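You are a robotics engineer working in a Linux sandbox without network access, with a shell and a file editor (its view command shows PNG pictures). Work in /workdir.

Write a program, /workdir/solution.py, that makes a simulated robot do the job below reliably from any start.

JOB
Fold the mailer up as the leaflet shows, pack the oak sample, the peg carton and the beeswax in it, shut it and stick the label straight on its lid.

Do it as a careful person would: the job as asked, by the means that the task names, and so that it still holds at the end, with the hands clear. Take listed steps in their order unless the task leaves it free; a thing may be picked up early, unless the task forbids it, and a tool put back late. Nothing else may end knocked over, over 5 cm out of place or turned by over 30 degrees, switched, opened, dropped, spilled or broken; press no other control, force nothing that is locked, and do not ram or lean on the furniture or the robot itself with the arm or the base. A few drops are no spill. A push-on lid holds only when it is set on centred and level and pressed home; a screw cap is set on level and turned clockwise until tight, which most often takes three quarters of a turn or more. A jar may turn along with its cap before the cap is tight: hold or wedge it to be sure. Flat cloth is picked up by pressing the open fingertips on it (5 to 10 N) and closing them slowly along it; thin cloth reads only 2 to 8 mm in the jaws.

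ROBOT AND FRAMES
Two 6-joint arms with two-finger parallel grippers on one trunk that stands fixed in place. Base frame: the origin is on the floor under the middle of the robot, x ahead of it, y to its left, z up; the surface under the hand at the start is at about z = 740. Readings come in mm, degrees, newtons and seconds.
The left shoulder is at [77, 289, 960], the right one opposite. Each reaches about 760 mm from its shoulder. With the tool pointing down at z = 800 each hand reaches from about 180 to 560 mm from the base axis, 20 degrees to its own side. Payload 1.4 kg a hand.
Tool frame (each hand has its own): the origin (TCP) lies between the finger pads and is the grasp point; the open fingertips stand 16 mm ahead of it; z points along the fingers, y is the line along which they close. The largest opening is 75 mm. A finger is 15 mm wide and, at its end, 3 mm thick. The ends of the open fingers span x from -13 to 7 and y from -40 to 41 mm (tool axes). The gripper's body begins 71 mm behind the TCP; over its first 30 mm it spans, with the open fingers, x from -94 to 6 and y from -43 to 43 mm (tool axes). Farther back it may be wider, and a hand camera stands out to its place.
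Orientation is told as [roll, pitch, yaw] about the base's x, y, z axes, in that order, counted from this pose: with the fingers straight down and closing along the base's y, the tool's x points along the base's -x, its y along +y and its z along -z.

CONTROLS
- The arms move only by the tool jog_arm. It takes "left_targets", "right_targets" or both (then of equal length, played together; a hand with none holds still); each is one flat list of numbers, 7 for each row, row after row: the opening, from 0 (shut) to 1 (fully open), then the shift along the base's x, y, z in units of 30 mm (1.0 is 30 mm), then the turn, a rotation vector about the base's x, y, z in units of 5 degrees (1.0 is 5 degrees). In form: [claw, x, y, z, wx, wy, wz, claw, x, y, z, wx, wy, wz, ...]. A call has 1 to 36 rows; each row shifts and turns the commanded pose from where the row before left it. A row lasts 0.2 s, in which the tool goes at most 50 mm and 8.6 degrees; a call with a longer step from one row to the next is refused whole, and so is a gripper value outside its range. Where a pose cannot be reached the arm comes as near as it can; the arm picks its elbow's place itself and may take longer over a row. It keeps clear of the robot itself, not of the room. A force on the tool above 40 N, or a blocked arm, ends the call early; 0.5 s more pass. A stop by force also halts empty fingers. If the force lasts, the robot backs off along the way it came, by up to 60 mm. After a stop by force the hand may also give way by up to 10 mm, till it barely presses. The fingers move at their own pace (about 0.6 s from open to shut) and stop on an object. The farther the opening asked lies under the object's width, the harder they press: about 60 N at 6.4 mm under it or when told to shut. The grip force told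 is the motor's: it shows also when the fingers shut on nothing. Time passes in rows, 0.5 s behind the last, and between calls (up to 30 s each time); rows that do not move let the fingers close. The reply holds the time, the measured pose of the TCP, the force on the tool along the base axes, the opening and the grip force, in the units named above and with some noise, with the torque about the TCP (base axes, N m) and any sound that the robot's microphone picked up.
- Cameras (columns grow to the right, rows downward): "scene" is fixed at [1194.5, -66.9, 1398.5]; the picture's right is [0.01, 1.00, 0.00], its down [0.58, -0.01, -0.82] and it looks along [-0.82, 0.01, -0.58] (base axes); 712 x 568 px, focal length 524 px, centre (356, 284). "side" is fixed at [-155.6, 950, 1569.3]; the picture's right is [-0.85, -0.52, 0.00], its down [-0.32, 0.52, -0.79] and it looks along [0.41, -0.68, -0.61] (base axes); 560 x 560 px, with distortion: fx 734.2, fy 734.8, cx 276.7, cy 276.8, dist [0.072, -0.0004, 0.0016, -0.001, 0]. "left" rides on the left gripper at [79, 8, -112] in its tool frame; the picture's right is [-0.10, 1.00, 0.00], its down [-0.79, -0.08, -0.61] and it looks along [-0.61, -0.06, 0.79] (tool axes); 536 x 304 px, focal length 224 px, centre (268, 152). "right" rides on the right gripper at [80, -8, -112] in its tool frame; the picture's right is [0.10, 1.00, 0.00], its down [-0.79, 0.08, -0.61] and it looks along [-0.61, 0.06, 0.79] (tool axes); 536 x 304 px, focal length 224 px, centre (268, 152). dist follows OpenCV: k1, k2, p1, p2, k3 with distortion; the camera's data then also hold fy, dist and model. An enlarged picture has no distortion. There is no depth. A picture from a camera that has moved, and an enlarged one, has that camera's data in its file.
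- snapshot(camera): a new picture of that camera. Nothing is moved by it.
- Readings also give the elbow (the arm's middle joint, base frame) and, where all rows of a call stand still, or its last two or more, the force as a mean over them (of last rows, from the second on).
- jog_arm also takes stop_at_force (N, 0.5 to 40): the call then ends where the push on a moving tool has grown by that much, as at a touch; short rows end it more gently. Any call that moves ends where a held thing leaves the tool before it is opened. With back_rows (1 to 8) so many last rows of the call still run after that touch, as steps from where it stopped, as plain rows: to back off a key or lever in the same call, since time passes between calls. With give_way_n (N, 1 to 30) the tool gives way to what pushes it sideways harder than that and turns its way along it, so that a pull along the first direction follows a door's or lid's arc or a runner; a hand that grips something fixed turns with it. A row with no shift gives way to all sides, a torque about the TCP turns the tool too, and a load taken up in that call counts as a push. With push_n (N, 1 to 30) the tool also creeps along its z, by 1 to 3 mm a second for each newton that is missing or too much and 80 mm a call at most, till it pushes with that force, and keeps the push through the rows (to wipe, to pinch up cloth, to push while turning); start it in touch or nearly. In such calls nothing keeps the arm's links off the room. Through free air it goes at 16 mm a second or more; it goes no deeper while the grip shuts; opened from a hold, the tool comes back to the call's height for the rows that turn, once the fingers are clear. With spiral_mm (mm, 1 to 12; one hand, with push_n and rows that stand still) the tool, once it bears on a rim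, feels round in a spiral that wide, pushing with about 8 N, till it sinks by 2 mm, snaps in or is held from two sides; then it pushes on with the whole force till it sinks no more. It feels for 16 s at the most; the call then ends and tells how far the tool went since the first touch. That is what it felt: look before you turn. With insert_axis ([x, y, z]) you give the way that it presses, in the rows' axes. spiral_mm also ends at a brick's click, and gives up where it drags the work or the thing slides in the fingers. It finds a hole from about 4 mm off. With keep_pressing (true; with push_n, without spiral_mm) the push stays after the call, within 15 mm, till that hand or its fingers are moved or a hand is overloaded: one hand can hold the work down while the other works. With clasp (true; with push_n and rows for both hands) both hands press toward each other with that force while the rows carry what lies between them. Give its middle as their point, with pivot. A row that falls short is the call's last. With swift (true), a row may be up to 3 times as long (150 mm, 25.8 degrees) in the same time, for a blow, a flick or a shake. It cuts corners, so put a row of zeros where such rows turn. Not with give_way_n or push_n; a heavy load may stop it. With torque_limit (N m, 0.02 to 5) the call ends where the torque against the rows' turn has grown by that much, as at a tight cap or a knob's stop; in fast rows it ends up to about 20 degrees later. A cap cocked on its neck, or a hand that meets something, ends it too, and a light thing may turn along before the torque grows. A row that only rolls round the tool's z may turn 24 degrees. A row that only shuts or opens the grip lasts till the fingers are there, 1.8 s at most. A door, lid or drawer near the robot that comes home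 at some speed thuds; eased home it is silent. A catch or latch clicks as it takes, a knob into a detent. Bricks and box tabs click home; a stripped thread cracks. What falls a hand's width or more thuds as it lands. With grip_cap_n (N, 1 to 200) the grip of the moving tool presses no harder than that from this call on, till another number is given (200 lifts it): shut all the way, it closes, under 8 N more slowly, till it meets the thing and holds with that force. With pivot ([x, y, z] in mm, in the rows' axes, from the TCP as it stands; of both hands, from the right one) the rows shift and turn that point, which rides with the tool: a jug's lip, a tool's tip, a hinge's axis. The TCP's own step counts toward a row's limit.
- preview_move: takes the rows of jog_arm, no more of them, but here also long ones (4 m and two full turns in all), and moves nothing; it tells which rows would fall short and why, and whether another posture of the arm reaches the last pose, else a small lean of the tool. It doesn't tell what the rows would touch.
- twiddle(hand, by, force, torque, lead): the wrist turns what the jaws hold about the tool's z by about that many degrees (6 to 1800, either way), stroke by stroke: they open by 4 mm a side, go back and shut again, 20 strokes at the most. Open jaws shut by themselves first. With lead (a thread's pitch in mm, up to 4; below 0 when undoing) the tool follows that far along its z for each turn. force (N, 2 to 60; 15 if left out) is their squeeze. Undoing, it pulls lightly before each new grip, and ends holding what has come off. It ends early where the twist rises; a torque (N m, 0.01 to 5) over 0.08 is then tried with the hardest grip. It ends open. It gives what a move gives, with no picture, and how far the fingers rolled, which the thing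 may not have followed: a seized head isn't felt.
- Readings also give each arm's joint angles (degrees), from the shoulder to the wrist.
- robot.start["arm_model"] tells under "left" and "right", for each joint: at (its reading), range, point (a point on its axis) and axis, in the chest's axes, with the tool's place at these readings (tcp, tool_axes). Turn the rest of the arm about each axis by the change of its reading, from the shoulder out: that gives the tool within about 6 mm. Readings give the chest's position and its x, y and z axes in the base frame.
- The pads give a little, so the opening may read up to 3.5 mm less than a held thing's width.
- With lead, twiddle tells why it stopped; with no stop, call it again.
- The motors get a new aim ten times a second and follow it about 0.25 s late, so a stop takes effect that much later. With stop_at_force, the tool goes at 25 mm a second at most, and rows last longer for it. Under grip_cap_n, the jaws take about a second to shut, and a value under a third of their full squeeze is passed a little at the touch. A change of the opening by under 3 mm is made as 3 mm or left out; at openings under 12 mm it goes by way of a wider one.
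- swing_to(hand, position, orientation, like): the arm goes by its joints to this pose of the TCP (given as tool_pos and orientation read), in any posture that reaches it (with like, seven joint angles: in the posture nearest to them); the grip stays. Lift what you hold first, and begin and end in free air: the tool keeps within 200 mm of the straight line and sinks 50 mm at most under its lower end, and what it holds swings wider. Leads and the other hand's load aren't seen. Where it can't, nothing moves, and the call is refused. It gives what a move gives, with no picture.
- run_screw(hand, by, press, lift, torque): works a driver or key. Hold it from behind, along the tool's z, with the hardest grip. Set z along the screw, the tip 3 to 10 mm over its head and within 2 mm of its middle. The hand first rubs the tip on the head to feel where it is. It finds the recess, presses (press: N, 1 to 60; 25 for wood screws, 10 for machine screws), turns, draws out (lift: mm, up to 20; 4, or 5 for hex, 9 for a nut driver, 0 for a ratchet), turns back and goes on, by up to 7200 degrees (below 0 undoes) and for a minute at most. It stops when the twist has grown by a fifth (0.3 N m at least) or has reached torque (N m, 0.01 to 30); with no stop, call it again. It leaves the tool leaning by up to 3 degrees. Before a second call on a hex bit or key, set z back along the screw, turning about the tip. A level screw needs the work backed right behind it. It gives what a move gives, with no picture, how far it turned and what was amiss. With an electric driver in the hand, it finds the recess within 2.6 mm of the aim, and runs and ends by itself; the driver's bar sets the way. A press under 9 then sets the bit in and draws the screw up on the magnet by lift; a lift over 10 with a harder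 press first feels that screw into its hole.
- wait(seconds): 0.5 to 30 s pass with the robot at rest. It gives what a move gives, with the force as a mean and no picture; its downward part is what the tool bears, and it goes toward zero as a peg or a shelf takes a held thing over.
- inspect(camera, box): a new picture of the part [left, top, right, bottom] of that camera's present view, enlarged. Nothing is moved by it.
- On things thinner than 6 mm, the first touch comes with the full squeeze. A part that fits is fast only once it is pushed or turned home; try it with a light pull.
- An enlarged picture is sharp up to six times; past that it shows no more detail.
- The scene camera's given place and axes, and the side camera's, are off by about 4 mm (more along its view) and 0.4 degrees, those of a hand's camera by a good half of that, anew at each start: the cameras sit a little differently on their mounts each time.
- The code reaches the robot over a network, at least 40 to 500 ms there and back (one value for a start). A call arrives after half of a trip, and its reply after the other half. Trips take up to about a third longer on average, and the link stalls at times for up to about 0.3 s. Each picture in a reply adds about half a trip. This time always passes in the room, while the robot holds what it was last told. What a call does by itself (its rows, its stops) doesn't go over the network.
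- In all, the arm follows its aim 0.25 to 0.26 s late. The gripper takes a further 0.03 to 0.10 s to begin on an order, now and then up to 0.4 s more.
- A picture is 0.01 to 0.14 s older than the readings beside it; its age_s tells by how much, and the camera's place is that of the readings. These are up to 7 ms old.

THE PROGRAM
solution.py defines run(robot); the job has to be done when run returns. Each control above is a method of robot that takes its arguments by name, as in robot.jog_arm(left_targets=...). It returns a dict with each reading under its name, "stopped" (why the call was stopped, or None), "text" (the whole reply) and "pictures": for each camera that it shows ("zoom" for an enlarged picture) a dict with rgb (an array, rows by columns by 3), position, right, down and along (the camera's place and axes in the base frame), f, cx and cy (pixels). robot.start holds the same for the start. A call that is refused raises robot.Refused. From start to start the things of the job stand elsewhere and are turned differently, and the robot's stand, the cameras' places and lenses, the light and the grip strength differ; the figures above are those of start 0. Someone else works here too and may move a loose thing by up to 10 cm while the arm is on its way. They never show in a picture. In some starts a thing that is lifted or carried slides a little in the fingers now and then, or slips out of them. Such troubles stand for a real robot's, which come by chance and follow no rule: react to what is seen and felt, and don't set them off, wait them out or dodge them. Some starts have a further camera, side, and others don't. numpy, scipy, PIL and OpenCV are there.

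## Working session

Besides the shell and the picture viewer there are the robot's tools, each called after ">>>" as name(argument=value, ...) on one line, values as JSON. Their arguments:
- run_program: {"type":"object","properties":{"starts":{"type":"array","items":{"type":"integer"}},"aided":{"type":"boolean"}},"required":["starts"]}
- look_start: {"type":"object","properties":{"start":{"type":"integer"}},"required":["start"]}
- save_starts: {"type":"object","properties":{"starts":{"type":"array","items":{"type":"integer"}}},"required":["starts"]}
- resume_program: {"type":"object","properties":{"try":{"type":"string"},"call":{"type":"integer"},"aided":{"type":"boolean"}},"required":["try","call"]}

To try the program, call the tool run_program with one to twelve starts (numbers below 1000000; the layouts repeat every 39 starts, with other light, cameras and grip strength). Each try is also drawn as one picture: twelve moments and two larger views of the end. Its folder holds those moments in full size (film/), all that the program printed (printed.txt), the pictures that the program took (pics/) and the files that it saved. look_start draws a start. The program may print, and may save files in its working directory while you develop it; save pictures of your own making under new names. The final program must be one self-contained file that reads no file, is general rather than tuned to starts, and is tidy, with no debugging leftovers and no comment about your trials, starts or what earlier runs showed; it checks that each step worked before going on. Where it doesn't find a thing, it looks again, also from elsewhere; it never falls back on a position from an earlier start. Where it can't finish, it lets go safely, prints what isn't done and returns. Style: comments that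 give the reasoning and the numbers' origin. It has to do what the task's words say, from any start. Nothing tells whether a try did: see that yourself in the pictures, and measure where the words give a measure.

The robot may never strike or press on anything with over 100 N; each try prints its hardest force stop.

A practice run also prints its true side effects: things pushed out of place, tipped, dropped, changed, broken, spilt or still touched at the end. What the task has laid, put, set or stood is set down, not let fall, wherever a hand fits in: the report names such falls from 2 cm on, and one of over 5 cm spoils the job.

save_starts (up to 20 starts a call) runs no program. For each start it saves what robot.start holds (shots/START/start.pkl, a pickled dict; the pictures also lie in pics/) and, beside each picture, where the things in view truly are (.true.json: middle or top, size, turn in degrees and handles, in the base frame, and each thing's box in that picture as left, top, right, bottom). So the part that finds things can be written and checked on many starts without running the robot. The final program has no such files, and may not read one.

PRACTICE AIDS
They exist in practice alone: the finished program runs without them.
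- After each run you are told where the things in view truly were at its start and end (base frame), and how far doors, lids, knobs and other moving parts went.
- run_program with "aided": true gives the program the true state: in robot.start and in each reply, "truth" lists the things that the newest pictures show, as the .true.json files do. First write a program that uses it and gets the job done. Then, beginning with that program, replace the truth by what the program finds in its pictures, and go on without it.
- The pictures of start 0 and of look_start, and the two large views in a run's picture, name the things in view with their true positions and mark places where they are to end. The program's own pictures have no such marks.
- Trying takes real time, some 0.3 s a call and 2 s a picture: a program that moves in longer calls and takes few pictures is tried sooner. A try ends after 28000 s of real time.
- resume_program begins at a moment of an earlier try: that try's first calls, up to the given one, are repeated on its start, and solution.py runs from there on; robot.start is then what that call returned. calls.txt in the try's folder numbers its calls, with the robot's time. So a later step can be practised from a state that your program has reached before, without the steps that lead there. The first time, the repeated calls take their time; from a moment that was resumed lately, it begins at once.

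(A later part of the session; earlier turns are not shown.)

```bash
cd /workdir; cat src/n_job.py; cat dv.py tools.py mont.py
```

```text
# ---------------------------------------------------------------- the job

def area(points):
    """The part of the table's grid that points cover."""
    covered = np.zeros(TABLE_GRID.shape, np.uint8)
    covered[cells(flat(points))] = 1
    return cv2.morphologyEx(covered, cv2.MORPH_CLOSE, np.ones((8, 8))) > 0


class Packer(Labeller):
    def cost(self, parts, lie):
        return sum(shortfall(self.scripts[part].margins(self.world, self.room, *lie)).sum() for part in parts)

    def best_lie(self, *parts):
        """Where the mailer has to lie for these parts of the job, and how short of room the arms still are there."""
        def cost(lie):
            return self.cost(parts, lie) + 1e-6 * np.sum(((lie - (390, 5, -90)) * (3, 1, 4)) ** 2)

        tried = sorted((np.array([x, y, yaw]) for x in (340, 370, 400) for y in range(-150, 151, 50) for yaw in (-125, -110, -95, -80)), key=cost)
        found = min((minimize(cost, lie, method="Nelder-Mead", options=dict(
            initial_simplex=lie + np.r_[np.zeros((1, 3)), np.diag([15, 25, 6])], xatol=1, fatol=0.02, maxfev=60))
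            for lie in tried[:3]), key=lambda result: result.fun)
        return found.x, found.fun

    def choose_lies(self):
        both, cost = self.best_lie("ears", "box")
        self.lies = {"ears": both, "box": both, "lid": self.best_lie("lid")[0]}
        if cost > 0.6:
            (ears, first), (box, second) = self.best_lie("ears"), self.best_lie("box")
            if first + second < cost - 0.3:
                self.lies.update(ears=ears, box=box)
        self.say('lies', self.lies, cost)

    def busy_area(self):
        """Where the blank will be pushed along, and where card and hands will come down to the goods' height."""
        parts = [apply(lying(self.lie() + share * self.short_of(self.lies["ears"])), EDGE_POINT) for share in np.linspace(0.3, 1, 8)]
        for part, lie in self.lies.items():
            script = self.scripts[part]
            points = apply(shift(*lie[:2]) @ spin(Z, lie[2]), np.vstack([script.hands, script.card]))
            parts.append(points[points[:, 2] < TABLE + 32])
        # Beside the box, the hand needs room to take a good.
        return Plan(area(np.vstack(parts + [solid(grid(flat(self.lies["lid"]) + 45, 155, 175, 10), 0).reshape(-1, 3)])))

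    def clear_table(self):
        busy = self.busy_area()

        def room_of(good):
            return busy.distance[good.beyond(TABLE_GRID, good.place, good.yaw) < 0].min()

        for good in sorted(self.room.goods, key=room_of):
            if room_of(good) < 22:
                self.carry(good, *self.depots(good, busy), 25)

    def settle(self, part):
        """Brings the mailer to where this part of the job can be done, unless it lies well enough."""
        goal = self.lies[part]
        for tries in range(18):
            off, cost = np.linalg.norm(self.short_of(goal) * LIE_SCALE), self.cost([part], self.lie())
            if off < 8 + tries or off < 40 and cost < (1.25 + tries / 20) * self.cost([part], goal) + 0.2:
                return self.park(*HANDS)
            (self.drag if max(self.world.angles().values()) > 80 else self.push_blank)(goal)
        raise Hindered("the mailer could not be brought within reach")

    def packed(self, good):
        return np.all(np.abs(apply(inverse(self.world.floor()), solid(good.place, TABLE))[:2]) < (65, 38))

    def pile(self, good):
        """How high the box's floor and the other goods in it reach."""
        return CARD + sum(other.size[2] for other in self.room.goods if other is not good and self.packed(other))

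    def find_again(self, good):
        """Looks for a good that has left the jaws, first in the box if that stands. In the box's shade the oak's hue
        is lost, but the first good is all that is not blue there."""
        if self.locked("left"):
            base = self.pile(good)
            inside = Thing(good.name, good.size, good.corner, good.looks if base > CARD else looks_unlike_card, base)
            inside.place = flat(self.lie())
            self.travel("left", self.placed("left", [aim((25, 0, 105 + base), 0, (14, 0), OPEN)])[0], 105)
            if self.spot(inside, self.toned([self.view("left")]), 50) and self.packed(inside):
                good.place, good.yaw, good.base = inside.place, inside.yaw, base
                return
        good.base = 0
        self.search_for(good)

    def pack(self, good):
        """The fingers only fit in the middle of the box, so the goods are stacked there."""
        self.park(*HANDS)
        self.survey()
        floor = self.world.floor()
        self.carry(good, [floor @ shift(z=self.pile(good)) @ spin(Z, 180)], [0], 97, -210 * floor[:3, 0])
        self.find_again(good)

    def recover(self, ranges):
        """Sets down what is carried, lets go of all, draws the hands back and looks at everything afresh."""
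        good = self.carrying
        self.withdraw()
        for cameras in (HANDS, HANDS + tuple(self.fixed)):
            with suppress(Hindered):
                self.survey(ranges, 12, cameras)
                break
        else:
            if self.angle("back") < 20:
                self.stand_by(*HANDS)
                self.find_blank([self.view(name) for name in HANDS + tuple(self.fixed)])
        if good:
            self.find_again(good)

    def withdraw(self):
        good, self.carrying = self.carrying, None
        for arm in self.arms.values():
            arm.restart()
        if good and self.arms["left"].width > good.size[1] - 6:
            held = self.arms["left"].aim
            with suppress(Hindered):
                self.push(50, 2, stop_at_force=12, left=[held.moved(shift(z=TABLE + 4 - apply(held.tool, held.at)[2]))])
            self.arms["left"].restart()
        for hand, arm in self.arms.items():
            loose = arm.aim.but(min(max(arm.width + 8, 30), OPEN))
            with suppress(Hindered):
                self.push(rest=3, grip_cap_n=200, **{hand: [loose]})
                if loose.tool[2, 3] < TABLE + 90 or loose.tool[2, 2] > -0.8:
                    self.go(speed=90, **{hand: [loose.drawn_back(60)]})
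        within_reach = np.abs(self.short_of((390, 0, -90)) / (80, 200, 40)).max() < 1
        for hand, arm in self.arms.items():
            with suppress(Hindered, self.robot.Refused):
                (self.park if within_reach else self.stand_by)(hand)
                if arm.adrift:
                    self.anchor(hand)

    def attempt(self, what, action, done=None, ranges=(), tries=4):
        """Tries a step till it has gone through and, where there is a test for that, is done."""
        for _ in range(tries):
            try:
                action()
                if done is None or done():
                    return
                self.say('NOT DONE', what)
            except (Hindered, self.robot.Refused) as trouble:
                self.say('TROUBLE', what, trouble)
            self.recover(ranges)
            if done and done():
                return
        raise Hindered(f"could not {what}")

    def fold(self, part, step):
        def action():
            if not any(map(self.holds, HANDS)):
                self.settle(part)
            step.action()

        self.attempt(step.what, action, step.done, step.ranges)

    def prepare(self):
        self.explore()
        self.choose_lies()

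    def stick_label(self):
        self.attempt("take the label", self.take_label)
        # Off the feeder the label has only one try; what of it has got on the lid is still pressed down.
        with suppress(Hindered):
            self.attempt("lay the label", self.lay_label, tries=1)
        self.attempt("press the label on", self.wipe_label)
        self.check_label()

    def agenda(self):
        """What is to be done, in order."""
        self.scripts = rehearse(self)
        return [("look round", self.prepare),
                ("make room", partial(self.attempt, "make room", self.clear_table)),
                *((step.what, partial(self.fold, "ears", step)) for step in self.ear_steps()),
                *((step.what, partial(self.fold, "box", step)) for step in self.box_steps()),
                ("bring the box", partial(self.attempt, "bring the box", partial(self.settle, "lid"))),
                *((f"pack {k}", lambda k=k: self.attempt("pack", partial(self.pack, self.room.goods[k]), partial(self.packed, self.room.goods[k]))) for k in range(3)),
                *((step.what, partial(self.fold, "lid", step)) for step in self.lid_steps()),
                ("stick the label", self.stick_label)]
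import sys,pickle,glob,json,time
from PIL import Image
for f in sorted(glob.glob('/workdir/src/[a-x]_*.py')): exec(compile(open(f).read(),f,'exec'))
np.set_printoptions(precision=2,suppress=True,linewidth=200)
from tools import truth,start
def draw(w,v,reach=2,k=1.5):
    e,J,m,f=w.misses(v,reach)
    im=cv2.resize(v.rgb.clip(0,255).astype(np.uint8),None,fx=k,fy=k,interpolation=cv2.INTER_CUBIC)
    for p,ok,b,mm in zip(e.pixels,f,e.bare,m):
        cv2.circle(im,tuple(np.round(((p+.5)*k-.5)*8).astype(int)),10,((0,255,0) if b else (0,255,255)) if ok and abs(mm)<1.2 else (255,0,0),-1,cv2.LINE_AA,3)
    return im
def sheet(ims,cols,name='/workdir/tmp/m.png'):
    h=max(i.shape[0] for i in ims); w=max(i.shape[1] for i in ims)
    S=np.zeros((h*(-(-len(ims)//cols)),w*cols,3),np.uint8)
    for k,i in enumerate(ims): S[k//cols*h:k//cols*h+i.shape[0],k%cols*w:k%cols*w+i.shape[1]]=i
    Image.fromarray(S).save(name)
def fits(d):
    with open(d+'/fits.pkl','rb') as f:
        while f.peek(1): yield pickle.load(f)
import numpy as np, json, cv2, glob, pickle
from PIL import Image
def load(path):
    c=json.load(open(path.replace('.png','.json')))
    for k in('position','right','down','along'): c[k]=np.array(c[k],float)
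    c['rgb']=np.array(Image.open(path).convert('RGB')); return c
def proj(c,P):
    d=np.asarray(P,float)-c['position']; z=d@c['along']
    return np.stack([c['cx']+c['f']*(d@c['right'])/z, c['cy']+c['f']*(d@c['down'])/z],-1)
def truth(i):
    d={}
    for f in glob.glob(f'/workdir/shots/{i}/pics/*.true.json'):
        for t in json.load(open(f))['things']: d[t['name']]=t
    return d
def start(i): return pickle.load(open(f'/workdir/shots/{i}/start.pkl','rb'))
import sys
from PIL import Image, ImageDraw
def mont(files,out,cols=3,w=None):
    ims=[Image.open(f).convert('RGB') for f in files]
    if w: ims=[i.resize((w,int(i.height*w/i.width)),Image.LANCZOS) for i in ims]
    W=max(i.width for i in ims);H=max(i.height for i in ims)
    rows=(len(ims)+cols-1)//cols
    M=Image.new('RGB',(W*min(cols,len(ims)),H*rows))
    for k,i in enumerate(ims):
        M.paste(i,(W*(k%cols),H*(k//cols)))
        ImageDraw.Draw(M).text((W*(k%cols)+3,H*(k//cols)+3),files[k].split('/')[-1],fill=(255,255,0))
    M.save(out)
if __name__=='__main__':
    out=sys.argv[1];cols=int(sys.argv[2]);w=int(sys.argv[3])
    mont(sys.argv[4:],out,cols,w or None)
```

```bash
cd /workdir; cut -c1-200 runs/069_start91/log.txt | head -40; P=runs/069_start91/pics; python3 mont.py tmp/m.png 3 536 $P/005_scene.png $P/006_side.png $P/003_right.png $P/009_right.png $P/013_right.png $P/040_right.png $P/044_right.png $P/047_right.png
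```

```text
blank 0.8830786
   seen 26 beeswax 0.87 322+271j 0 err -0.1 3.3 0.0 z=748 tilt=0
   seen 26 peg carton 0.75 446+162j 57 err -1.3 5.1 -0.1 z=748 tilt=0
   seen 26 oak sample 0.61 494+320j 52 err 1.2 2.0 -0.6 z=748 tilt=0
   seen 26 label 0.38 901+444j -0 err 514.8 952.0 81.0 z=815 tilt=0
   seen 39 label 0.42 694+203j 54 err 307.5 710.9 -45.4 z=815 tilt=0
   seen 51 label 0.35 901+444j -0 err 514.8 952.0 80.8 z=815 tilt=0
FAILED look round the label was not found
END 51 69.9 cpu 5 wall 91 MB 275
```

View /workdir/tmp/m.png

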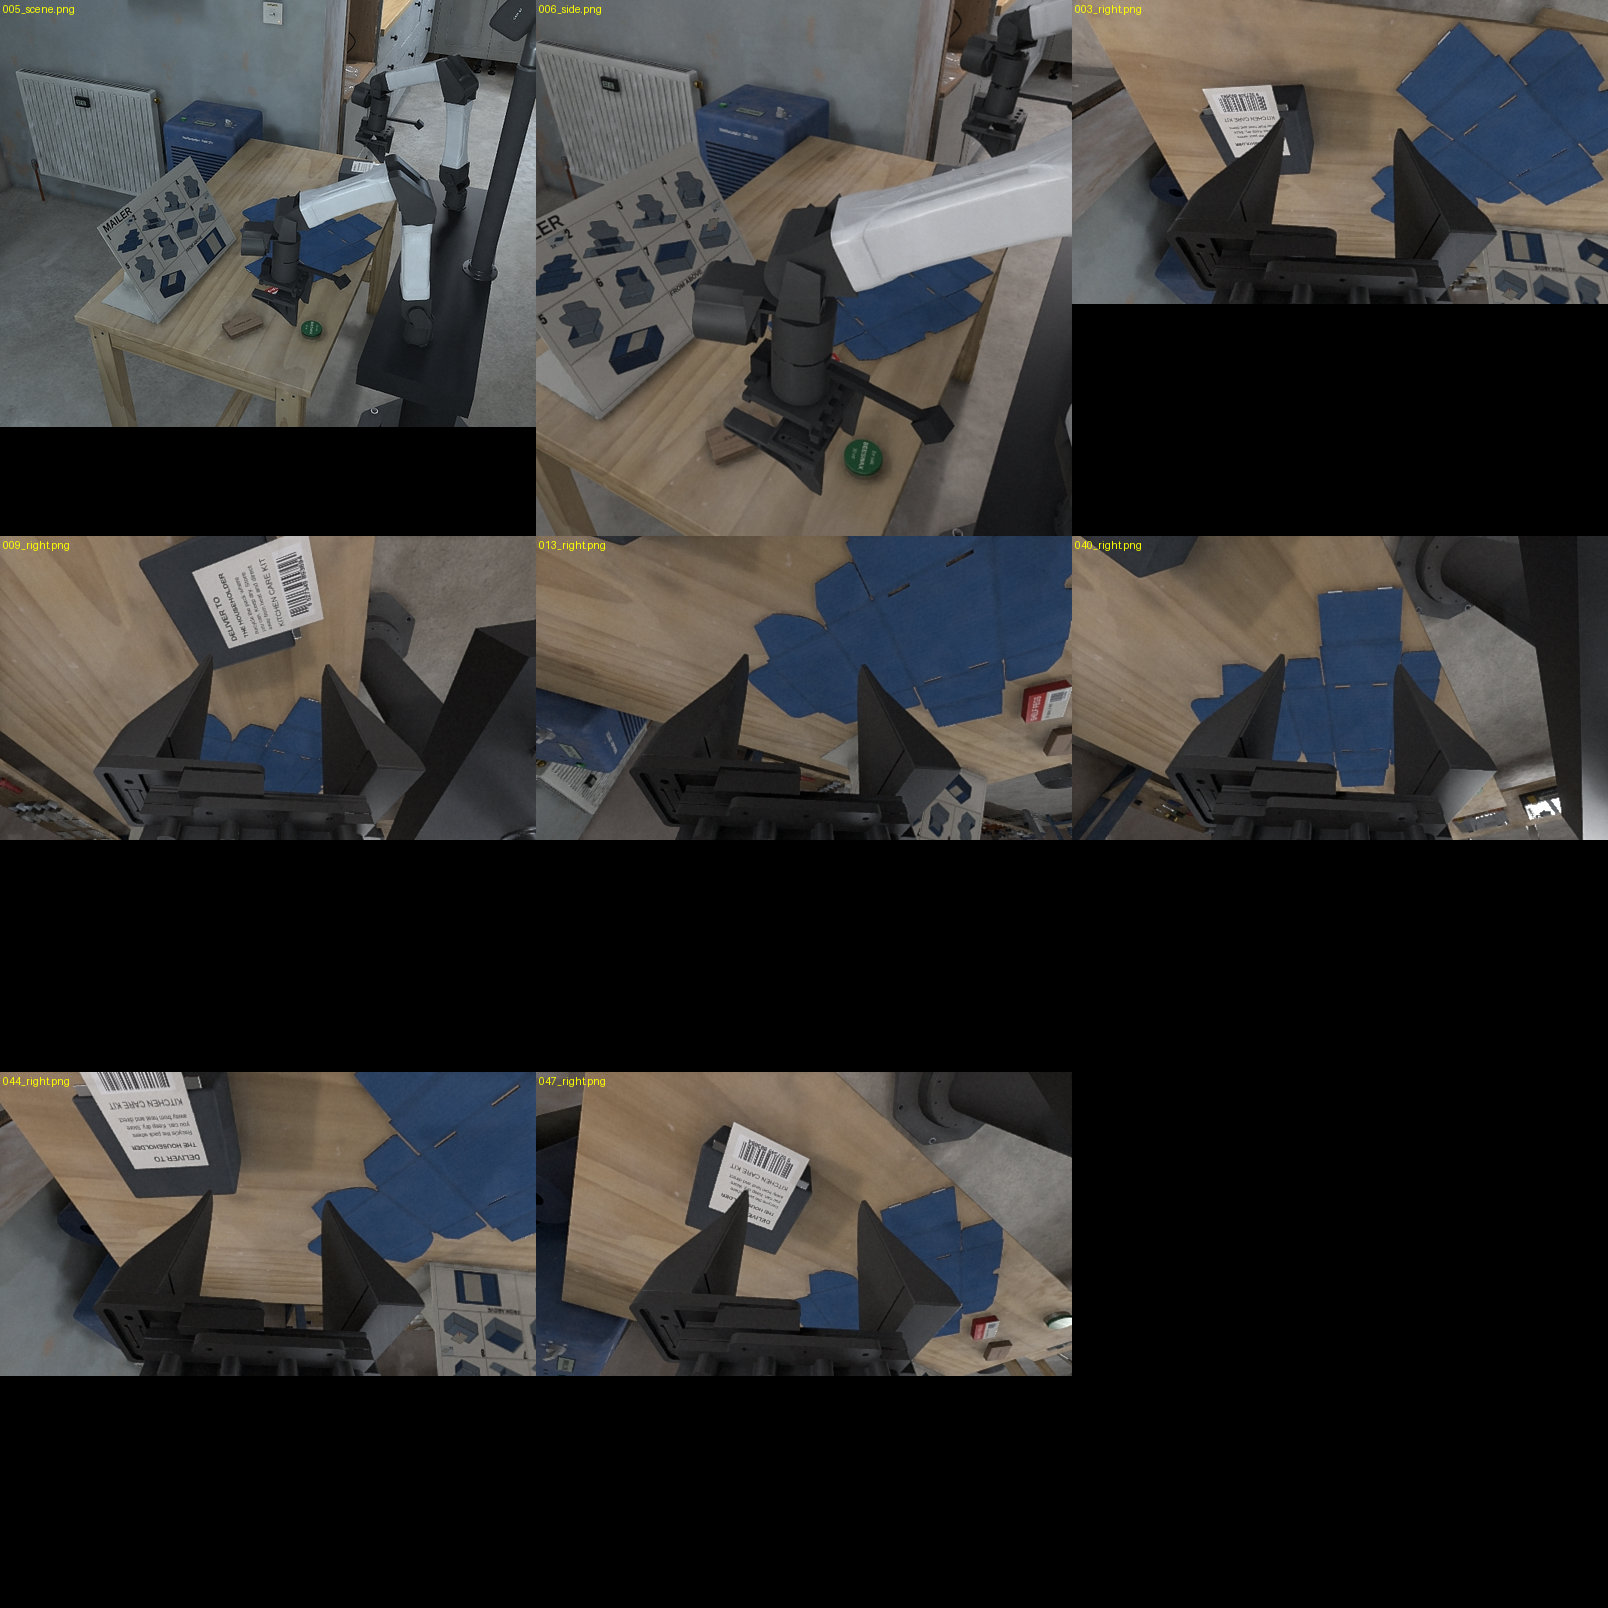

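```bash
cd /workdir; cat t53.py; cat src/b_see.py; ls -la runs/069_start91/; cat runs/069_start91/pics/003_right.json
```

```text
from t49 import *
from t50 import run_world
def packer_of(run,n,name='look-round'):
    w,d,c=run_world(run,n,name); st=pickle.load(open(f'ckpt/start{n}.pkl','rb')); p=object.__new__(Packer); p.world=w; p.__dict__.update(thaw(c['dev']))
    p.arms={h:Arm(w,h,st) for h in HANDS}
    for h,a in p.arms.items(): a.__dict__.update(c[h]); a.aim=Aim(**c[h+'aim'])
    class R: pass
    p.robot=R(); p.robot.start=st; p.say=print; p.carrying=None; p.scripts=rehearse(p); return p
def draw(p,lies,S=3):
    r=p.room; pl=r.plan(0,0).distance
    im=np.uint8(np.dstack([r.wood*120+60]*3)); im[pl<0]=(0,0,200); im[r.off_table.distance>0]//=3
    im=cv2.resize(im,None,fx=S,fy=S,interpolation=0)
    for lie,col in zip(lies,[(255,255,255),(0,255,0),(255,200,0),(0,255,255),(255,0,255)]*9):
        for q in flat(apply(lying(lie),EDGE_POINT[EDGE_CUT])):
            c=(q-TABLE_GRID[0,0])/CELL*S; cv2.circle(im,(int(c.imag),int(c.real)),1,col,-1)
    return im[::-1,::-1]
if __name__=='__main__':
    p=packer_of(sys.argv[1],int(sys.argv[2])); np.set_printoptions(precision=1,suppress=True,linewidth=200)
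    print('hand card bar table apart | L range, room, bar | R ...')
    for part,lie in p.lies.items():
        for q in ('ears','box','lid'): print(part,lie,q,p.scripts[q].margins(p.world,p.room,*lie), round(p.cost([q],lie),2))
    print(p.tr['leaflet'] if 'leaflet' in p.tr else list(p.tr))
    cv2.imwrite('tmp/m.png',draw(p,[p.lie(),p.lies['ears'],p.lies['box']]))


# ---------------------------------------------------------------- pictures

def balanced(rgb):
    """Takes out a camera's colour cast: the wooden table gets 0.68 of its red as blue, the card 2.2 times."""
    red, green, blue = rgb[::3, ::3].reshape(-1, 3).T + 1
    tints = []
    for ratio, kind in ((0.68, (red > 1.2 * blue) & (red > 70) & (green > 0.75 * red) & (green < 0.97 * red)),
                        (2.2, (blue > 1.65 * red) & (blue > 55) & (green > 1.25 * red))):
        if kind.mean() > 0.03:
            tints.append(np.median(blue[kind] / red[kind]) / ratio)
    tint = np.clip(np.mean(tints), 0.8, 1.25) if tints else 1.0
    return rgb * np.float32([tint ** 0.5, 1, tint ** -0.5])


class View:
    """A picture with its camera."""

    def __init__(self, picture):
        self.rgb = balanced(np.asarray(picture["rgb"]).astype(np.float32))
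        axes = np.array([picture["right"], picture["down"], picture["along"]], float).T
        self.told = pose(Rotation.from_matrix(axes).as_matrix(), picture["position"])
        self.camera = self.told
        self.f = np.array([picture["f"], picture.get("fy", picture["f"])])
        self.centre = np.array([picture["cx"], picture["cy"]]) - 0.5
        self.dist = picture.get("dist")
        self.size = np.array(self.rgb.shape[1::-1])

    def project(self, points):
        d = apply(inverse(self.camera), points)
        xy = d[..., :2] / np.maximum(d[..., 2:], 1e-3)
        if self.dist is not None:
            k1, k2, p1, p2, k3 = self.dist
            x, y = xy[..., 0], xy[..., 1]
            r2 = np.minimum(x * x + y * y, 2.0)
            k = 1 + r2 * (k1 + r2 * (k2 + r2 * k3))
            xy = np.stack([x * k + 2 * p1 * x * y + p2 * (r2 + 2 * x * x),
                           y * k + 2 * p2 * x * y + p1 * (r2 + 2 * y * y)], -1)
        return xy * self.f + self.centre

    def depth(self, points):
        return (np.asarray(points, float) - self.camera[:3, 3]) @ self.camera[:3, 2]

    def shows(self, points, margin=0):
        p = self.project(points)
        return (self.depth(points) > 30) & np.all((p >= margin) & (p <= self.size - 1 - margin), -1)


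def pick(image, pixels):
    """The image's values at a table of pixels; not a number outside of it."""
    p = np.clip(pixels, -99, 9999).astype(np.float32)
    return cv2.remap(image, p[..., 0], p[..., 1], cv2.INTER_LINEAR,
                     borderMode=cv2.BORDER_CONSTANT, borderValue=(np.nan,) * 3)


def robust_step(J, misses, width, prior, start):
    """Least squares that pays little heed to misses far over `width`; `prior` pulls start + step to zero."""
    step = np.zeros(len(start))
    for _ in range(6):
        weight = 1 / (1 + ((misses - J @ step) / width) ** 2) ** 2 / (2 * width) ** 2
        information = J.T @ (J * weight[:, None]) + prior
        step = np.linalg.solve(information, J.T @ (weight * misses) - prior @ start)
    return step, information


def nominal_mount(hand):
    s = 1 if hand == "left" else -1
    axes = [[-0.0975 * s, 0.9952, 0], [-0.7871, -0.077 * s, -0.612], [-0.6091, -0.0597 * s, 0.7908]]
    return pose(Rotation.from_matrix(np.array(axes).T).as_matrix(), (79.5, 7.75 * s, -111.35))


# A finger's outline as its camera sees it, in tool axes with y counted from the pad.
FINGER_BACK = [(6, y, z) for y, z in ((2.67, 14), (3.01, 12), (3.35, 10), (3.89, 7), (4.42, 4), (5.14, 0), (5.84, -4),
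                                      (6.55, -8), (7.51, -12), (9.15, -16), (10.83, -20), (12.51, -24), (14.18, -28))]
FINGER_PAD = [(x, 0, z) for x, z in ((-8.12, 13), (-9.93, 11), (-12.52, 8), (-16.12, 4), (-19.13, 0), (-21.68, -4),
                                     (-24.24, -8), (-26.82, -12), (-29.42, -16), (-31.94, -20))]
FINGER_END = [(6, 1.5, 15.49)]


def find_mount(view, hand):
    """Where the camera truly sits in the tool's frame, from the outline of the dark, fully open fingers."""
    nominal = nominal_mount(hand)
    bright = view.rgb.max(2)
    lines = [(np.array(line) + 37.5 * Y) * (1, s, 1) for s in (1, -1) for line in (FINGER_BACK, FINGER_PAD, FINGER_END)]
    view.camera = nominal
    normals = []
    for line, sense in zip(lines, (1, -1, 0, -1, 1, 0)):
        across = np.gradient(view.project(line), axis=0)[:, ::-1] * (1, -1) if sense else np.array([[0, -1.0]])
        normals += [unit(a) * (sense * np.sign(a[0]) or 1) for a in across]
    points, normals = np.concatenate(lines), np.array(normals)

    def pixels(error):
        view.camera = nudge(error, nominal[:3, 3]) @ nominal
        return view.project(points)

    error = np.zeros(6)
    for reach in (14, 12, 8, 4, 2):
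        p = pixels(error)
        steps = np.arange(-reach - 3, reach + 3.1, 0.5)
        line = pick(bright, p[:, None] + normals[:, None] * steps[:, None])
        rise = line[:, 4:] - line[:, :-4]
        contrast = rise / (line[:, :-4] + 15)
        near = contrast[:, 3:-3].argmax(1)[:, None] + np.arange(7)
        weight = np.maximum(np.take_along_axis(rise, near, 1), 1e-3) ** 2
        misses = (weight * steps[near + 2]).sum(1) / weight.sum(1)
        J = np.stack([((pixels(error + e / 20) - p) * normals).sum(1) * 20 for e in np.eye(6)], 1)
        clear = contrast.max(1) > 0.15
        error = error + robust_step(J[clear], misses[clear], reach / 8,
                                    np.diag(np.array([3, 3, 3, 0.2, 0.2, 0.2]) ** -2), error)[0]
    return nudge(error, nominal[:3, 3]) @ nominal, np.mean(clear & (np.abs(misses) < 0.6))


def hand_mask(view, tool, width):
    """The part of a picture that a gripper covers."""
    mask = np.zeros(view.size[::-1], np.uint8)
    blade = np.array([(7, -1, 17), (7, 4, 17), (-8, -1, 17), (7, 10, -12), (7, 31, -62), (-57, -1, -26), (7, -1, -62),
                      (-98, -1, -44), (-98, 28, -62), (-98, -1, -62)]) + width / 2 * Y
    body = [(x, y, z) for x in (7, -98) for y in (-56, 56) for z in (-60, -100)]
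    for part in (blade, blade * (1, -1, 1), body):
        points = apply(tool, part)
        if view.depth(points).min() > 5:
            hull = cv2.convexHull(np.round(np.clip(view.project(points), -3000, 3000)).astype(np.int32))
            cv2.fillConvexPoly(mask, hull, 1)
    return mask


def card_votes(view):
    """At half size: 1 where a view shows blue card, -1 where it shows wood, 0 where the robot may be in the way."""
    red, _, blue = cv2.resize(view.rgb, None, fx=0.5, fy=0.5, interpolation=cv2.INTER_AREA).transpose(2, 0, 1)
    return (blue > 1.45 * red + 3).astype(np.float32) - (red > 1.2 * blue + 3)


def silhouette(view, frames, shape):
    """The half-size pixels that the blank covers."""
    mask = np.zeros(shape, np.uint8)
    for name, frame in frames.items():
        corners = apply(frame, PANELS[name][3])
        if view.depth(corners).min() > 10:
            cv2.fillPoly(mask, [np.round(view.project(corners) * 4 - 2).astype(np.int32)], 1, shift=3)
    return mask


def first_card(frames, eye, points):
    """How far beyond each point the ray from the eye first meets the blank (mm; below 0 in front of it)."""
    nearest = np.full(len(points), np.inf)
    for k, frame in enumerate(frames.values()):
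        back = inverse(frame)
        origin, rays = apply(back, eye), (points - eye) @ back[:3, :3].T
        t = (CARD / 2 - origin[2]) / np.where(np.abs(rays[:, 2]) < 1e-6, 1e-6, rays[:, 2])
        hit = (t > 0) & (owner_at(origin + rays * t[:, None]) == k + 1)
        nearest[hit] = np.minimum(nearest[hit], t[hit])
    return (nearest - 1) * np.linalg.norm(points - eye, axis=1)


class Edges:
    """The blank's edges that a view should show, and where it does show them."""

    def __init__(self, view, frames, hidden):
        eye = view.camera[:3, 3]
        T = np.array(list(frames.values()))[EDGE_PANEL]
        middle = card_points(frames)
        out = np.einsum("nij,nj->ni", T[:, :3, :3], EDGE_NORMAL)
        sight = (eye - middle) / np.linalg.norm(eye - middle, axis=1, keepdims=True)
        facing = (sight * T[:, :3, 2]).sum(1)
        points = middle + T[:, :3, 2] * np.sign(facing)[:, None] * CARD / 2
        across = np.cross(np.cross(T[:, :3, 2], out), sight)
        across /= np.maximum(np.linalg.norm(across, axis=1, keepdims=True), 1e-9)
        across *= np.sign((across * out).sum(1))[:, None]
        scale = view.f[0] / np.maximum(view.depth(points), 1)
        # Against more card an edge shows only by its brown cut face, if that is over a pixel wide.
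        gap = np.maximum(3.5, 2.5 / scale)[:, None]
        bare = np.isinf(first_card(frames, eye, points + across * gap))
        cut_width = -CARD * np.sign(facing) * (across * T[:, :3, 2]).sum(1) * scale
        keep = view.shows(points, 4) & (np.abs(facing) > 0.17) & (first_card(frames, eye, points) > -4)
        keep &= bare | (EDGE_CUT & (cut_width > 1.2))
        pixels = view.project(points)
        ij = np.clip(np.round(pixels), 0, view.size - 1).astype(int)
        keep &= hidden[ij[:, 1], ij[:, 0]] == 0
        self.panel, self.points, self.bare = EDGE_PANEL[keep], points[keep], bare[keep]
        self.pixels = pixels[keep]
        along = view.project(self.points + np.cross(T[keep, :3, 2], out[keep]) / 10) - self.pixels
        normal = along[:, ::-1] * (1, -1) / np.maximum(np.linalg.norm(along, axis=1, keepdims=True), 1e-9)
        # Pixels along the normal for each millimetre that a point moves along x, y and z.
        slope = np.stack([((view.project(self.points + e / 10) - self.pixels) * normal).sum(1) * 10 for e in (X, Y, Z)], 1)
        sense = np.sign((slope * across[keep]).sum(1))[:, None]
        self.normal, self.scale = normal * sense, np.linalg.norm(slope, axis=1)
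        self.across = slope * sense / self.scale[:, None]

    def search(self, view, reach):
        """For each point, how many mm outward the nearest end of the blue lies, and whether there is one in reach."""
        n = int(min(self.scale.max() * reach, 100)) + 8
        steps = np.arange(-n, n + 1)
        line = pick(view.rgb, self.pixels[:, None] + self.normal[:, None] * steps[:, None])
        # Wood and cut edges have 0.68 of their red as blue, so this is near zero on both.
        blue = line[..., 2] - 0.68 * line[..., 0]
        card = line[..., 2] > 1.45 * line[..., 0] + 3
        warm = line[..., 0] > 1.12 * line[..., 2] + 2
        k = np.arange(3, len(steps) - 7)
        level = np.where(self.bare, 0.5, 0.62)[:, None] * (blue[:, k - 2] + blue[:, k - 3]) / 2
        edge = card[:, k - 2] & card[:, k - 3] & (blue[:, k] >= level) & (blue[:, k + 1] < level)
        # Grey beyond an edge is the robot in front of the card; but behind the raised lid there may be anything.
        warm |= ~card & (self.bare & (self.points[:, 2] > TABLE + 100))[:, None]
        edge &= np.where(self.bare[:, None], warm[:, k + 2] | warm[:, k + 4] | warm[:, k + 7],
                         warm[:, k + 1] | warm[:, k + 2] | card[:, k + 4] | card[:, k + 7])
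        distance = np.where(edge, np.abs(steps[k] + 0.5), np.inf)
        best, rows = distance.argmin(1), np.arange(len(distance))
        a, b = blue[rows, k[best]], blue[rows, k[best] + 1]
        offset = steps[k[best]] + (a - level[rows, best]) / np.maximum(a - b, 1e-3)
        found = distance.min(1) < np.maximum(self.scale * reach, 2)
        return np.where(found, offset, 0) / self.scale, found
total 1524
drwxr-xr-x   4 agent agent    4096 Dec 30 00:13 .
drwxr-xr-x 199 agent agent    4096 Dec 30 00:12 ..
-rw-r--r--   1 agent agent     938 Jan  1  1970 calls.txt
drwxr-xr-x   2 agent agent    4096 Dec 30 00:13 film
-rw-r--r--   1 agent agent 1377489 Jan  1  1970 film.png
-rw-r--r--   1 agent agent    6071 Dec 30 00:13 log.pkl
-rw-r--r--   1 agent agent     500 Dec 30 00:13 log.txt
drwxr-xr-x   2 agent agent    4096 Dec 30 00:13 pics
-rw-r--r--   1 agent agent       0 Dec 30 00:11 printed.txt
-rw-r--r--   1 agent agent  144545 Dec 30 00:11 solution.py
{"position": [226.5, -416.1, 1044.2], "right": [-0.1431, 0.9894, 0.022], "down": [0.7618, 0.096, 0.6407], "along": [0.6319, 0.1084, -0.7675], "f": 223.6, "cx": 268.0, "cy": 152.0, "age_s": 0.026}
```

```bash
cd /workdir; cat src/c_world.py src/e_work.py; grep -l "Room(" t*.py
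```

```text
# ---------------------------------------------------------------- what is known

class World:
    """A Kalman filter over the errors of both arms, the fixed cameras, the mailer's place and its creases."""

    def __init__(self, start):
        self.chains = {hand: Chain(start, hand) for hand in HANDS}
        spread = {"mailer": [30, 30, 10], "creases": [0.2] * len(CREASES)}
        for hand in HANDS:
            spread[hand, "joints"] = [1, 1.5, 1.5, 3, 3, 3]
            spread[hand, "base"] = [10, 10, 8, 0.7, 0.7, 0.7]
            spread[hand, "tool"] = [1, 1, 1]
            spread[hand, "sag"] = [0.15, 0.15, 0.2]
            spread[hand, "play"] = [0.04, 0.03, 0.03, 0.07, 0.07, 0.07]
            spread[hand, "drift"] = DRIFT
        for camera in ("scene", "side"):
            spread[camera] = [5, 5, 5, 0.4, 0.4, 0.4]
        ends = np.cumsum([len(s) for s in spread.values()])
        self.at = {key: np.arange(end - len(s), end) for (key, s), end in zip(spread.items(), ends)}
        self.x = np.zeros(ends[-1])
        self.P = np.diag(np.concatenate(list(spread.values())) ** 2.0)
        for hand in HANDS:
            self.x[self.at[hand, "sag"]] = (0.28, 0.1, 0.42)
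            self.x[self.at[hand, "play"]] = (-0.14, -0.02, 0, -0.03, -0.04, -0.08)
        self.mounts = {hand: nominal_mount(hand) for hand in HANDS}
        self.last_seen_at = {hand: self.chains[hand].at for hand in HANDS}

    def floor(self):
        x, y, yaw = self.x[self.at["mailer"]]
        return shift(x, y, TABLE) @ spin(Z, yaw)

    def angles(self):
        return dict(zip(CREASES, self.x[self.at["creases"]]))

    def frames(self):
        return panel_frames(self.floor(), self.angles())

    def reset(self, index, values, spread):
        self.x[index] = values
        self.P[index, :] = self.P[:, index] = 0
        self.P[index, index] = np.square(spread)

    def index(self, crease):
        return self.at["creases"][CREASES.index(crease)]

    def expect(self, crease, angle, spread):
        self.reset([self.index(crease)], angle, spread)

    def loosen(self, mm, degrees):
        """The mailer may have slid by about that much."""
        index = self.at["mailer"]
        self.P[index, index] += np.square([mm, mm, degrees])

    def sag(self, hand, q):
        """What each of the three pitch joints bears: the reach of the next joint's middle, in units of 250 mm."""
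        tool, points, axes = self.chains[hand].forward(q)
        middles = np.array([points[3], (points[3] + points[5]) / 2, (points[5] + tool[:3, 3]) / 2])
        return np.cross(middles - points[1:4], -Z) @ axes[1] / (250, 250, 100)

    def correction(self, hand, q, way):
        """The pose that carries the tool from where it is read to where it is."""
        chain, x, at = self.chains[hand], self.x, self.at
        error = x[at[hand, "joints"]] + x[at[hand, "drift"]] + x[at[hand, "play"]] * way
        error[1:4] += x[at[hand, "sag"]] * self.sag(hand, q)
        return (nudge(x[at[hand, "base"]], chain.points[0]) @ chain.forward(q + error)[0]
                @ shift(*x[at[hand, "tool"]]) @ inverse(chain.forward(q)[0]))

    def place(self, view):
        """Sets the view's camera; returns a point and how the camera moves about it with each unknown."""
        A = np.zeros((6, len(self.x)))
        if view.name not in HANDS:
            about = view.told[:3, 3]
            view.camera = nudge(self.x[self.at[view.name]], about) @ view.told
            A[:, self.at[view.name]] = np.eye(6)
            return about, A
        hand, chain = view.name, self.chains[view.name]
        tool = self.correction(hand, view.q, view.way) @ view.told @ inverse(nominal_mount(hand))
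        view.camera = tool @ self.mounts[hand]
        J = chain.jacobian(view.q)
        A[:, self.at[hand, "joints"]] = A[:, self.at[hand, "drift"]] = J
        A[:, self.at[hand, "sag"]] = J[:, 1:4] * self.sag(hand, view.q)
        A[:, self.at[hand, "play"]] = J * view.way
        A[:, self.at[hand, "base"]] = np.eye(6)
        A[:3, self.at[hand, "base"][3:]] = np.radians(np.cross(np.eye(3), tool[:3, 3] - chain.points[0])).T
        A[:3, self.at[hand, "tool"]] = tool[:3, :3]
        return tool[:3, 3], A

    def wander(self, hand, q):
        """The part of an arm's error that no model holds fades as the arm leaves the place where it was seen."""
        kept = 0.8 * np.exp(-np.linalg.norm(q - self.last_seen_at[hand]) / 60)
        index = self.at[hand, "drift"]
        self.x[index] *= kept
        self.P[index, :] *= kept
        self.P[:, index] *= kept
        self.P[index, index] += (1 - kept ** 2) * np.square(DRIFT)
        self.last_seen_at[hand] = q

    def misses(self, view, reach):
        """How far the view's edges lie from where they are expected, and how the unknowns move them."""
        about, A = self.place(view)
        frames = self.frames()
        edges = Edges(view, frames, view.hidden)
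        if len(edges.points) == 0:
            return edges, np.zeros((0, len(self.x))), np.zeros(0), np.zeros(0, bool)
        misses, found = edges.search(view, reach)
        points, across = edges.points, edges.across
        J = -np.hstack([across, np.radians(np.cross(points - about, across))]) @ A
        J[:, self.at["mailer"]] = np.c_[across[:, :2], np.radians(np.cross(points - frames["floor"][:3, 3], across)[:, 2])]
        for k, name in enumerate(CREASES):
            _, at, axis, _ = PANELS[name]
            rides = np.array([name in lineage(panel) for panel in PANELS])[edges.panel]
            moment = np.radians(np.cross(points - apply(frames[name], at), across)) @ frames[name][:3, :3] @ axis
            J[:, self.at["creases"][k]] = moment * rides
        return edges, J, misses, found

    def search(self, views, choices):
        """Tries the values of each group of unknowns in turn, and keeps those whose silhouette covers most card.
        Scores are in square millimetres; each degree or millimetre off the expected value costs 4."""
        votes = [card_votes(view) * (2 * view.depth(self.floor()[:3, 3]) / view.f[0]) ** 2 for view in views]
        expected = self.x.copy()

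        def score(index, values):
            self.x[index] = values
            frames = self.frames()
            return (sum(np.sum(vote * silhouette(view, frames, vote.shape)) for view, vote in zip(views, votes))
                    - 4 * np.abs(values - expected[index]).max())

        for index, rows in choices * min(len(choices), 3):
            self.x[index] = max([self.x[index], *rows], key=partial(score, index))

    def fit(self, views, reaches=(12, 8, 5, 3, 2, 2)):
        """Moves the unknowns till the blank's edges lie on those in the views. Returns the share that does."""
        for view in views:
            if view.name in HANDS:
                self.wander(view.name, view.q)
        before, prior = self.x.copy(), np.linalg.inv(self.P)
        for reach in reaches:
            parts = [self.misses(view, reach) for view in views]
            J, misses, found = (np.concatenate([part[k] for part in parts]) for k in (1, 2, 3))
            step, information = robust_step(J[found], misses[found], reach / 3, prior, self.x - before)
            self.x = self.x + step
        self.P = np.linalg.inv(information)
        for view in views:
            self.place(view)
        good = found & (np.abs(misses - J @ step) < 1.2)
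        return good.sum(), len(good)


DRIFT = [0.08, 0.1, 0.1, 0.2, 0.2, 0.2]


# ---------------------------------------------------------------- folding

def hinge(crease, angle):
    _, at, axis, _ = PANELS[crease]
    return spin(axis, angle, at)


def steps(first, last, size=14):
    return np.linspace(first, last, int(abs(last - first) / size) + 2)


def blend(x, knots, *rows):
    """Each row's value at x, of values told at the knots."""
    return [np.interp(x, knots, row) for row in rows]


def raised_to(hand, z):
    return hand.moved(shift(z=max(z - apply(hand.tool, hand.at)[2], 0)))


OTHER = {"left": "right", "right": "left"}
NOTHING = np.zeros(3)
# A right fit finds 35 to 80 % of the edges (the arms hide the rest), a wrong one under 15 %.
FITS = 0.27
PARKED = aim((200, -10, 100), 0, (20, 0), OPEN)


class Worker(Rig):
    """Moves about the mailer. All are told in its frame, as for the right hand; the left mirrors them."""

    def require(self, holds, complaint):
        if not holds:
            raise Hindered(complaint)

    def placed(self, hand, aims):
        return [(a.mirrored() if hand == "left" else a).moved(self.world.floor()) for a in aims]

    def own(self, hand):
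        """The hand's last aim, as the moves tell it."""
        last = self.arms[hand].aim.moved(inverse(self.world.floor()))
        return last.mirrored() if hand == "left" else last

    def lag(self, hand):
        """How far the hand is from its last aim, as the moves tell it."""
        arm = self.arms[hand]
        lag = self.world.floor()[:3, :3].T @ (apply(arm.tool(), arm.aim.at) - apply(arm.aim.tool, arm.aim.at))
        return lag * (-SIDE[hand], 1, 1)

    def angle(self, crease):
        return self.world.angles()[crease]

    def panel(self, hand, name, changed=()):
        """A panel's frame as the hand's moves tell it, with some creases at other angles than now."""
        angles = {crease.replace(hand, "right") if hand in crease else crease.replace("right", "left"): angle
                  for crease, angle in self.world.angles().items()}
        return panel_frames(np.eye(4), {**angles, **dict(changed)})[name]

    def move(self, hand, *aims, **options):
        self.go(**options, **{hand: self.placed(hand, aims)})

    def press(self, hand, *aims, speed=50, rest=0, **options):
        return self.play({hand: self.placed(hand, aims)}, speed, rest, **options)

    def insist(self, hand, path, lacking=NOTHING, speed=45):
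        """Follows a path under a load that is only roughly known. What the hand lacks at the end is added to the
        command, up to 15 mm, and returned."""
        arm = self.arms[hand]
        for _ in range(3):
            self.play({hand: [one.moved(shift(*lacking)) for one in path]}, speed, 1)
            path = path[-1:]
            miss = apply(path[0].tool, path[0].at) - apply(arm.tool(), path[0].at)
            if np.linalg.norm(miss) < 3:
                break
            lacking = np.clip(lacking + 0.8 * miss, -15, 15)
        return lacking

    def route(self, hand, goal, height):
        """A way through the air with the fingertips at least so high. It follows the joints, which keeps them in range."""
        arm = self.arms[hand]
        ends = [raised_to(end, TABLE + height) for end in (arm.aim.but(force=NOTHING), goal)]
        first, last = postures(hand, np.array([end.tool for end in ends]))[0]
        path = ends[:1]
        for share in np.linspace(0, 1, int(np.abs(last - first).max() / 25) + 2)[1:-1]:
            path.append(Aim(arm.chain.forward(first + (last - first) * share)[0], goal.width))
            tool = path[-1].tool
            tool[2, 3] = ends[0].toward(ends[1], share).tool[2, 3]
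            while off_body(hand_points(tool[None], OPEN)[0]).min() < 20:
                tool[0, 3] += 8
        return path + [ends[1], goal]

    def travel(self, hand, goal, height, **options):
        self.go(**{hand: self.route(hand, goal, height)}, **options)

    def park(self, *hands):
        paths = {}
        for hand in hands:
            now, (goal,) = self.arms[hand].aim.but(force=NOTHING), self.placed(hand, [PARKED])
            change = between(now.tool, goal.tool)
            if np.linalg.norm(change[3:]) > 110:
                paths[hand] = self.route(hand, goal, 105)
            elif np.abs(change).max() > 4 or now.width < OPEN:
                paths[hand] = [raised_to(now, TABLE + 105), goal]
        if paths:
            self.go(**paths)
        for hand in hands:
            if self.arms[hand].adrift:
                self.anchor(hand)

    def survey(self, ranges=(), slid=3, cameras=HANDS):
        """Looks how the mailer lies. `ranges` tell between which angles the creases that were worked on may be,
        or, for several creases together, list their angles."""
        self.reckon([self.view(name) for name in cameras], dict(ranges), slid)

    def reckon(self, views, ranges, slid):
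        world, tries = self.world, []
        before = world.x.copy(), world.P.copy()
        creases = [([world.index(key)], steps(*span, 2.5)[:, None]) if isinstance(key, str) else
                   ([world.index(crease) for crease in key], span) for key, span in ranges.items()]
        for reach in sorted({slid, max(slid, 25), 60, 120}):
            world.x, world.P = before[0].copy(), before[1].copy()
            for view in views:
                world.place(view)
            world.search(views, [([index], world.x[index] + np.linspace(-span, span, 15 if reach < 40 else 29)[:, None])
                                 for index, span in zip(world.at["mailer"], (reach, reach, min(reach / 2, 40))) if reach > 5] + creases)
            for index, _ in creases:
                world.reset(index, world.x[index], 4)
            world.loosen(min(reach, 20), min(reach, 20) / 3)
            good, sought = world.fit(views)
            tries.append((good / max(sought, 60), world.x, world.P))
            if tries[-1][0] > FITS:
                break
        share, x, P = max(tries, key=lambda tried: tried[0])
        world.x, world.P = (x, P) if share > FITS / 2 else before
        self.require(share > FITS / 2, "the mailer does not look as it should")
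        self.require(abs(flat((x - before[0])[world.at["mailer"]])) < slid + 30, "the mailer has been moved")

    def holds(self, hand):
        return self.arms[hand].aim.force.any()

    def hold(self, hand, spot, camera, lean, width=0, force=22):
        """Presses the mailer on the table with the fingertips."""
        down = touch((*spot, CARD), -Z, camera, lean, width)
        self.move(hand, down.moved(shift(z=105)), down.moved(shift(z=6)))
        self.press(hand, down, down.but(force=-force * Z), speed=70)

    def let_go(self, hand):
        self.press(hand, self.own(hand).but(force=NOTHING), speed=100)
        self.park(hand)

    def pinch(self, hand, around, grip, thickness=CARD):
        around = around.but(34, NOTHING)
        self.move(hand, around.moved(shift(0, -20, 70)), around, within=2)
        self.press(hand, around.but(0), rest=9, grip_cap_n=grip); self.show("pinched", hand)
        self.require(0.8 < self.arms[hand].width < thickness + 3, "the card is not in the jaws")

    def unpinch(self, hand):
        loose = self.own(hand).but(force=NOTHING)
        self.press(hand, loose, speed=100)
        self.press(hand, loose.but(30), rest=2, grip_cap_n=200)
        tip = apply(loose.tool, (0, 0, 16))
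        away = max(np.degrees(np.arcsin(-loose.tool[1, 2])), 0)
        self.move(hand, loose.but(30).moved(shift(0, -30, 40) @ spin(X, away, tip)))
        self.park(hand)
t33.py
t50.py
t52.py
```

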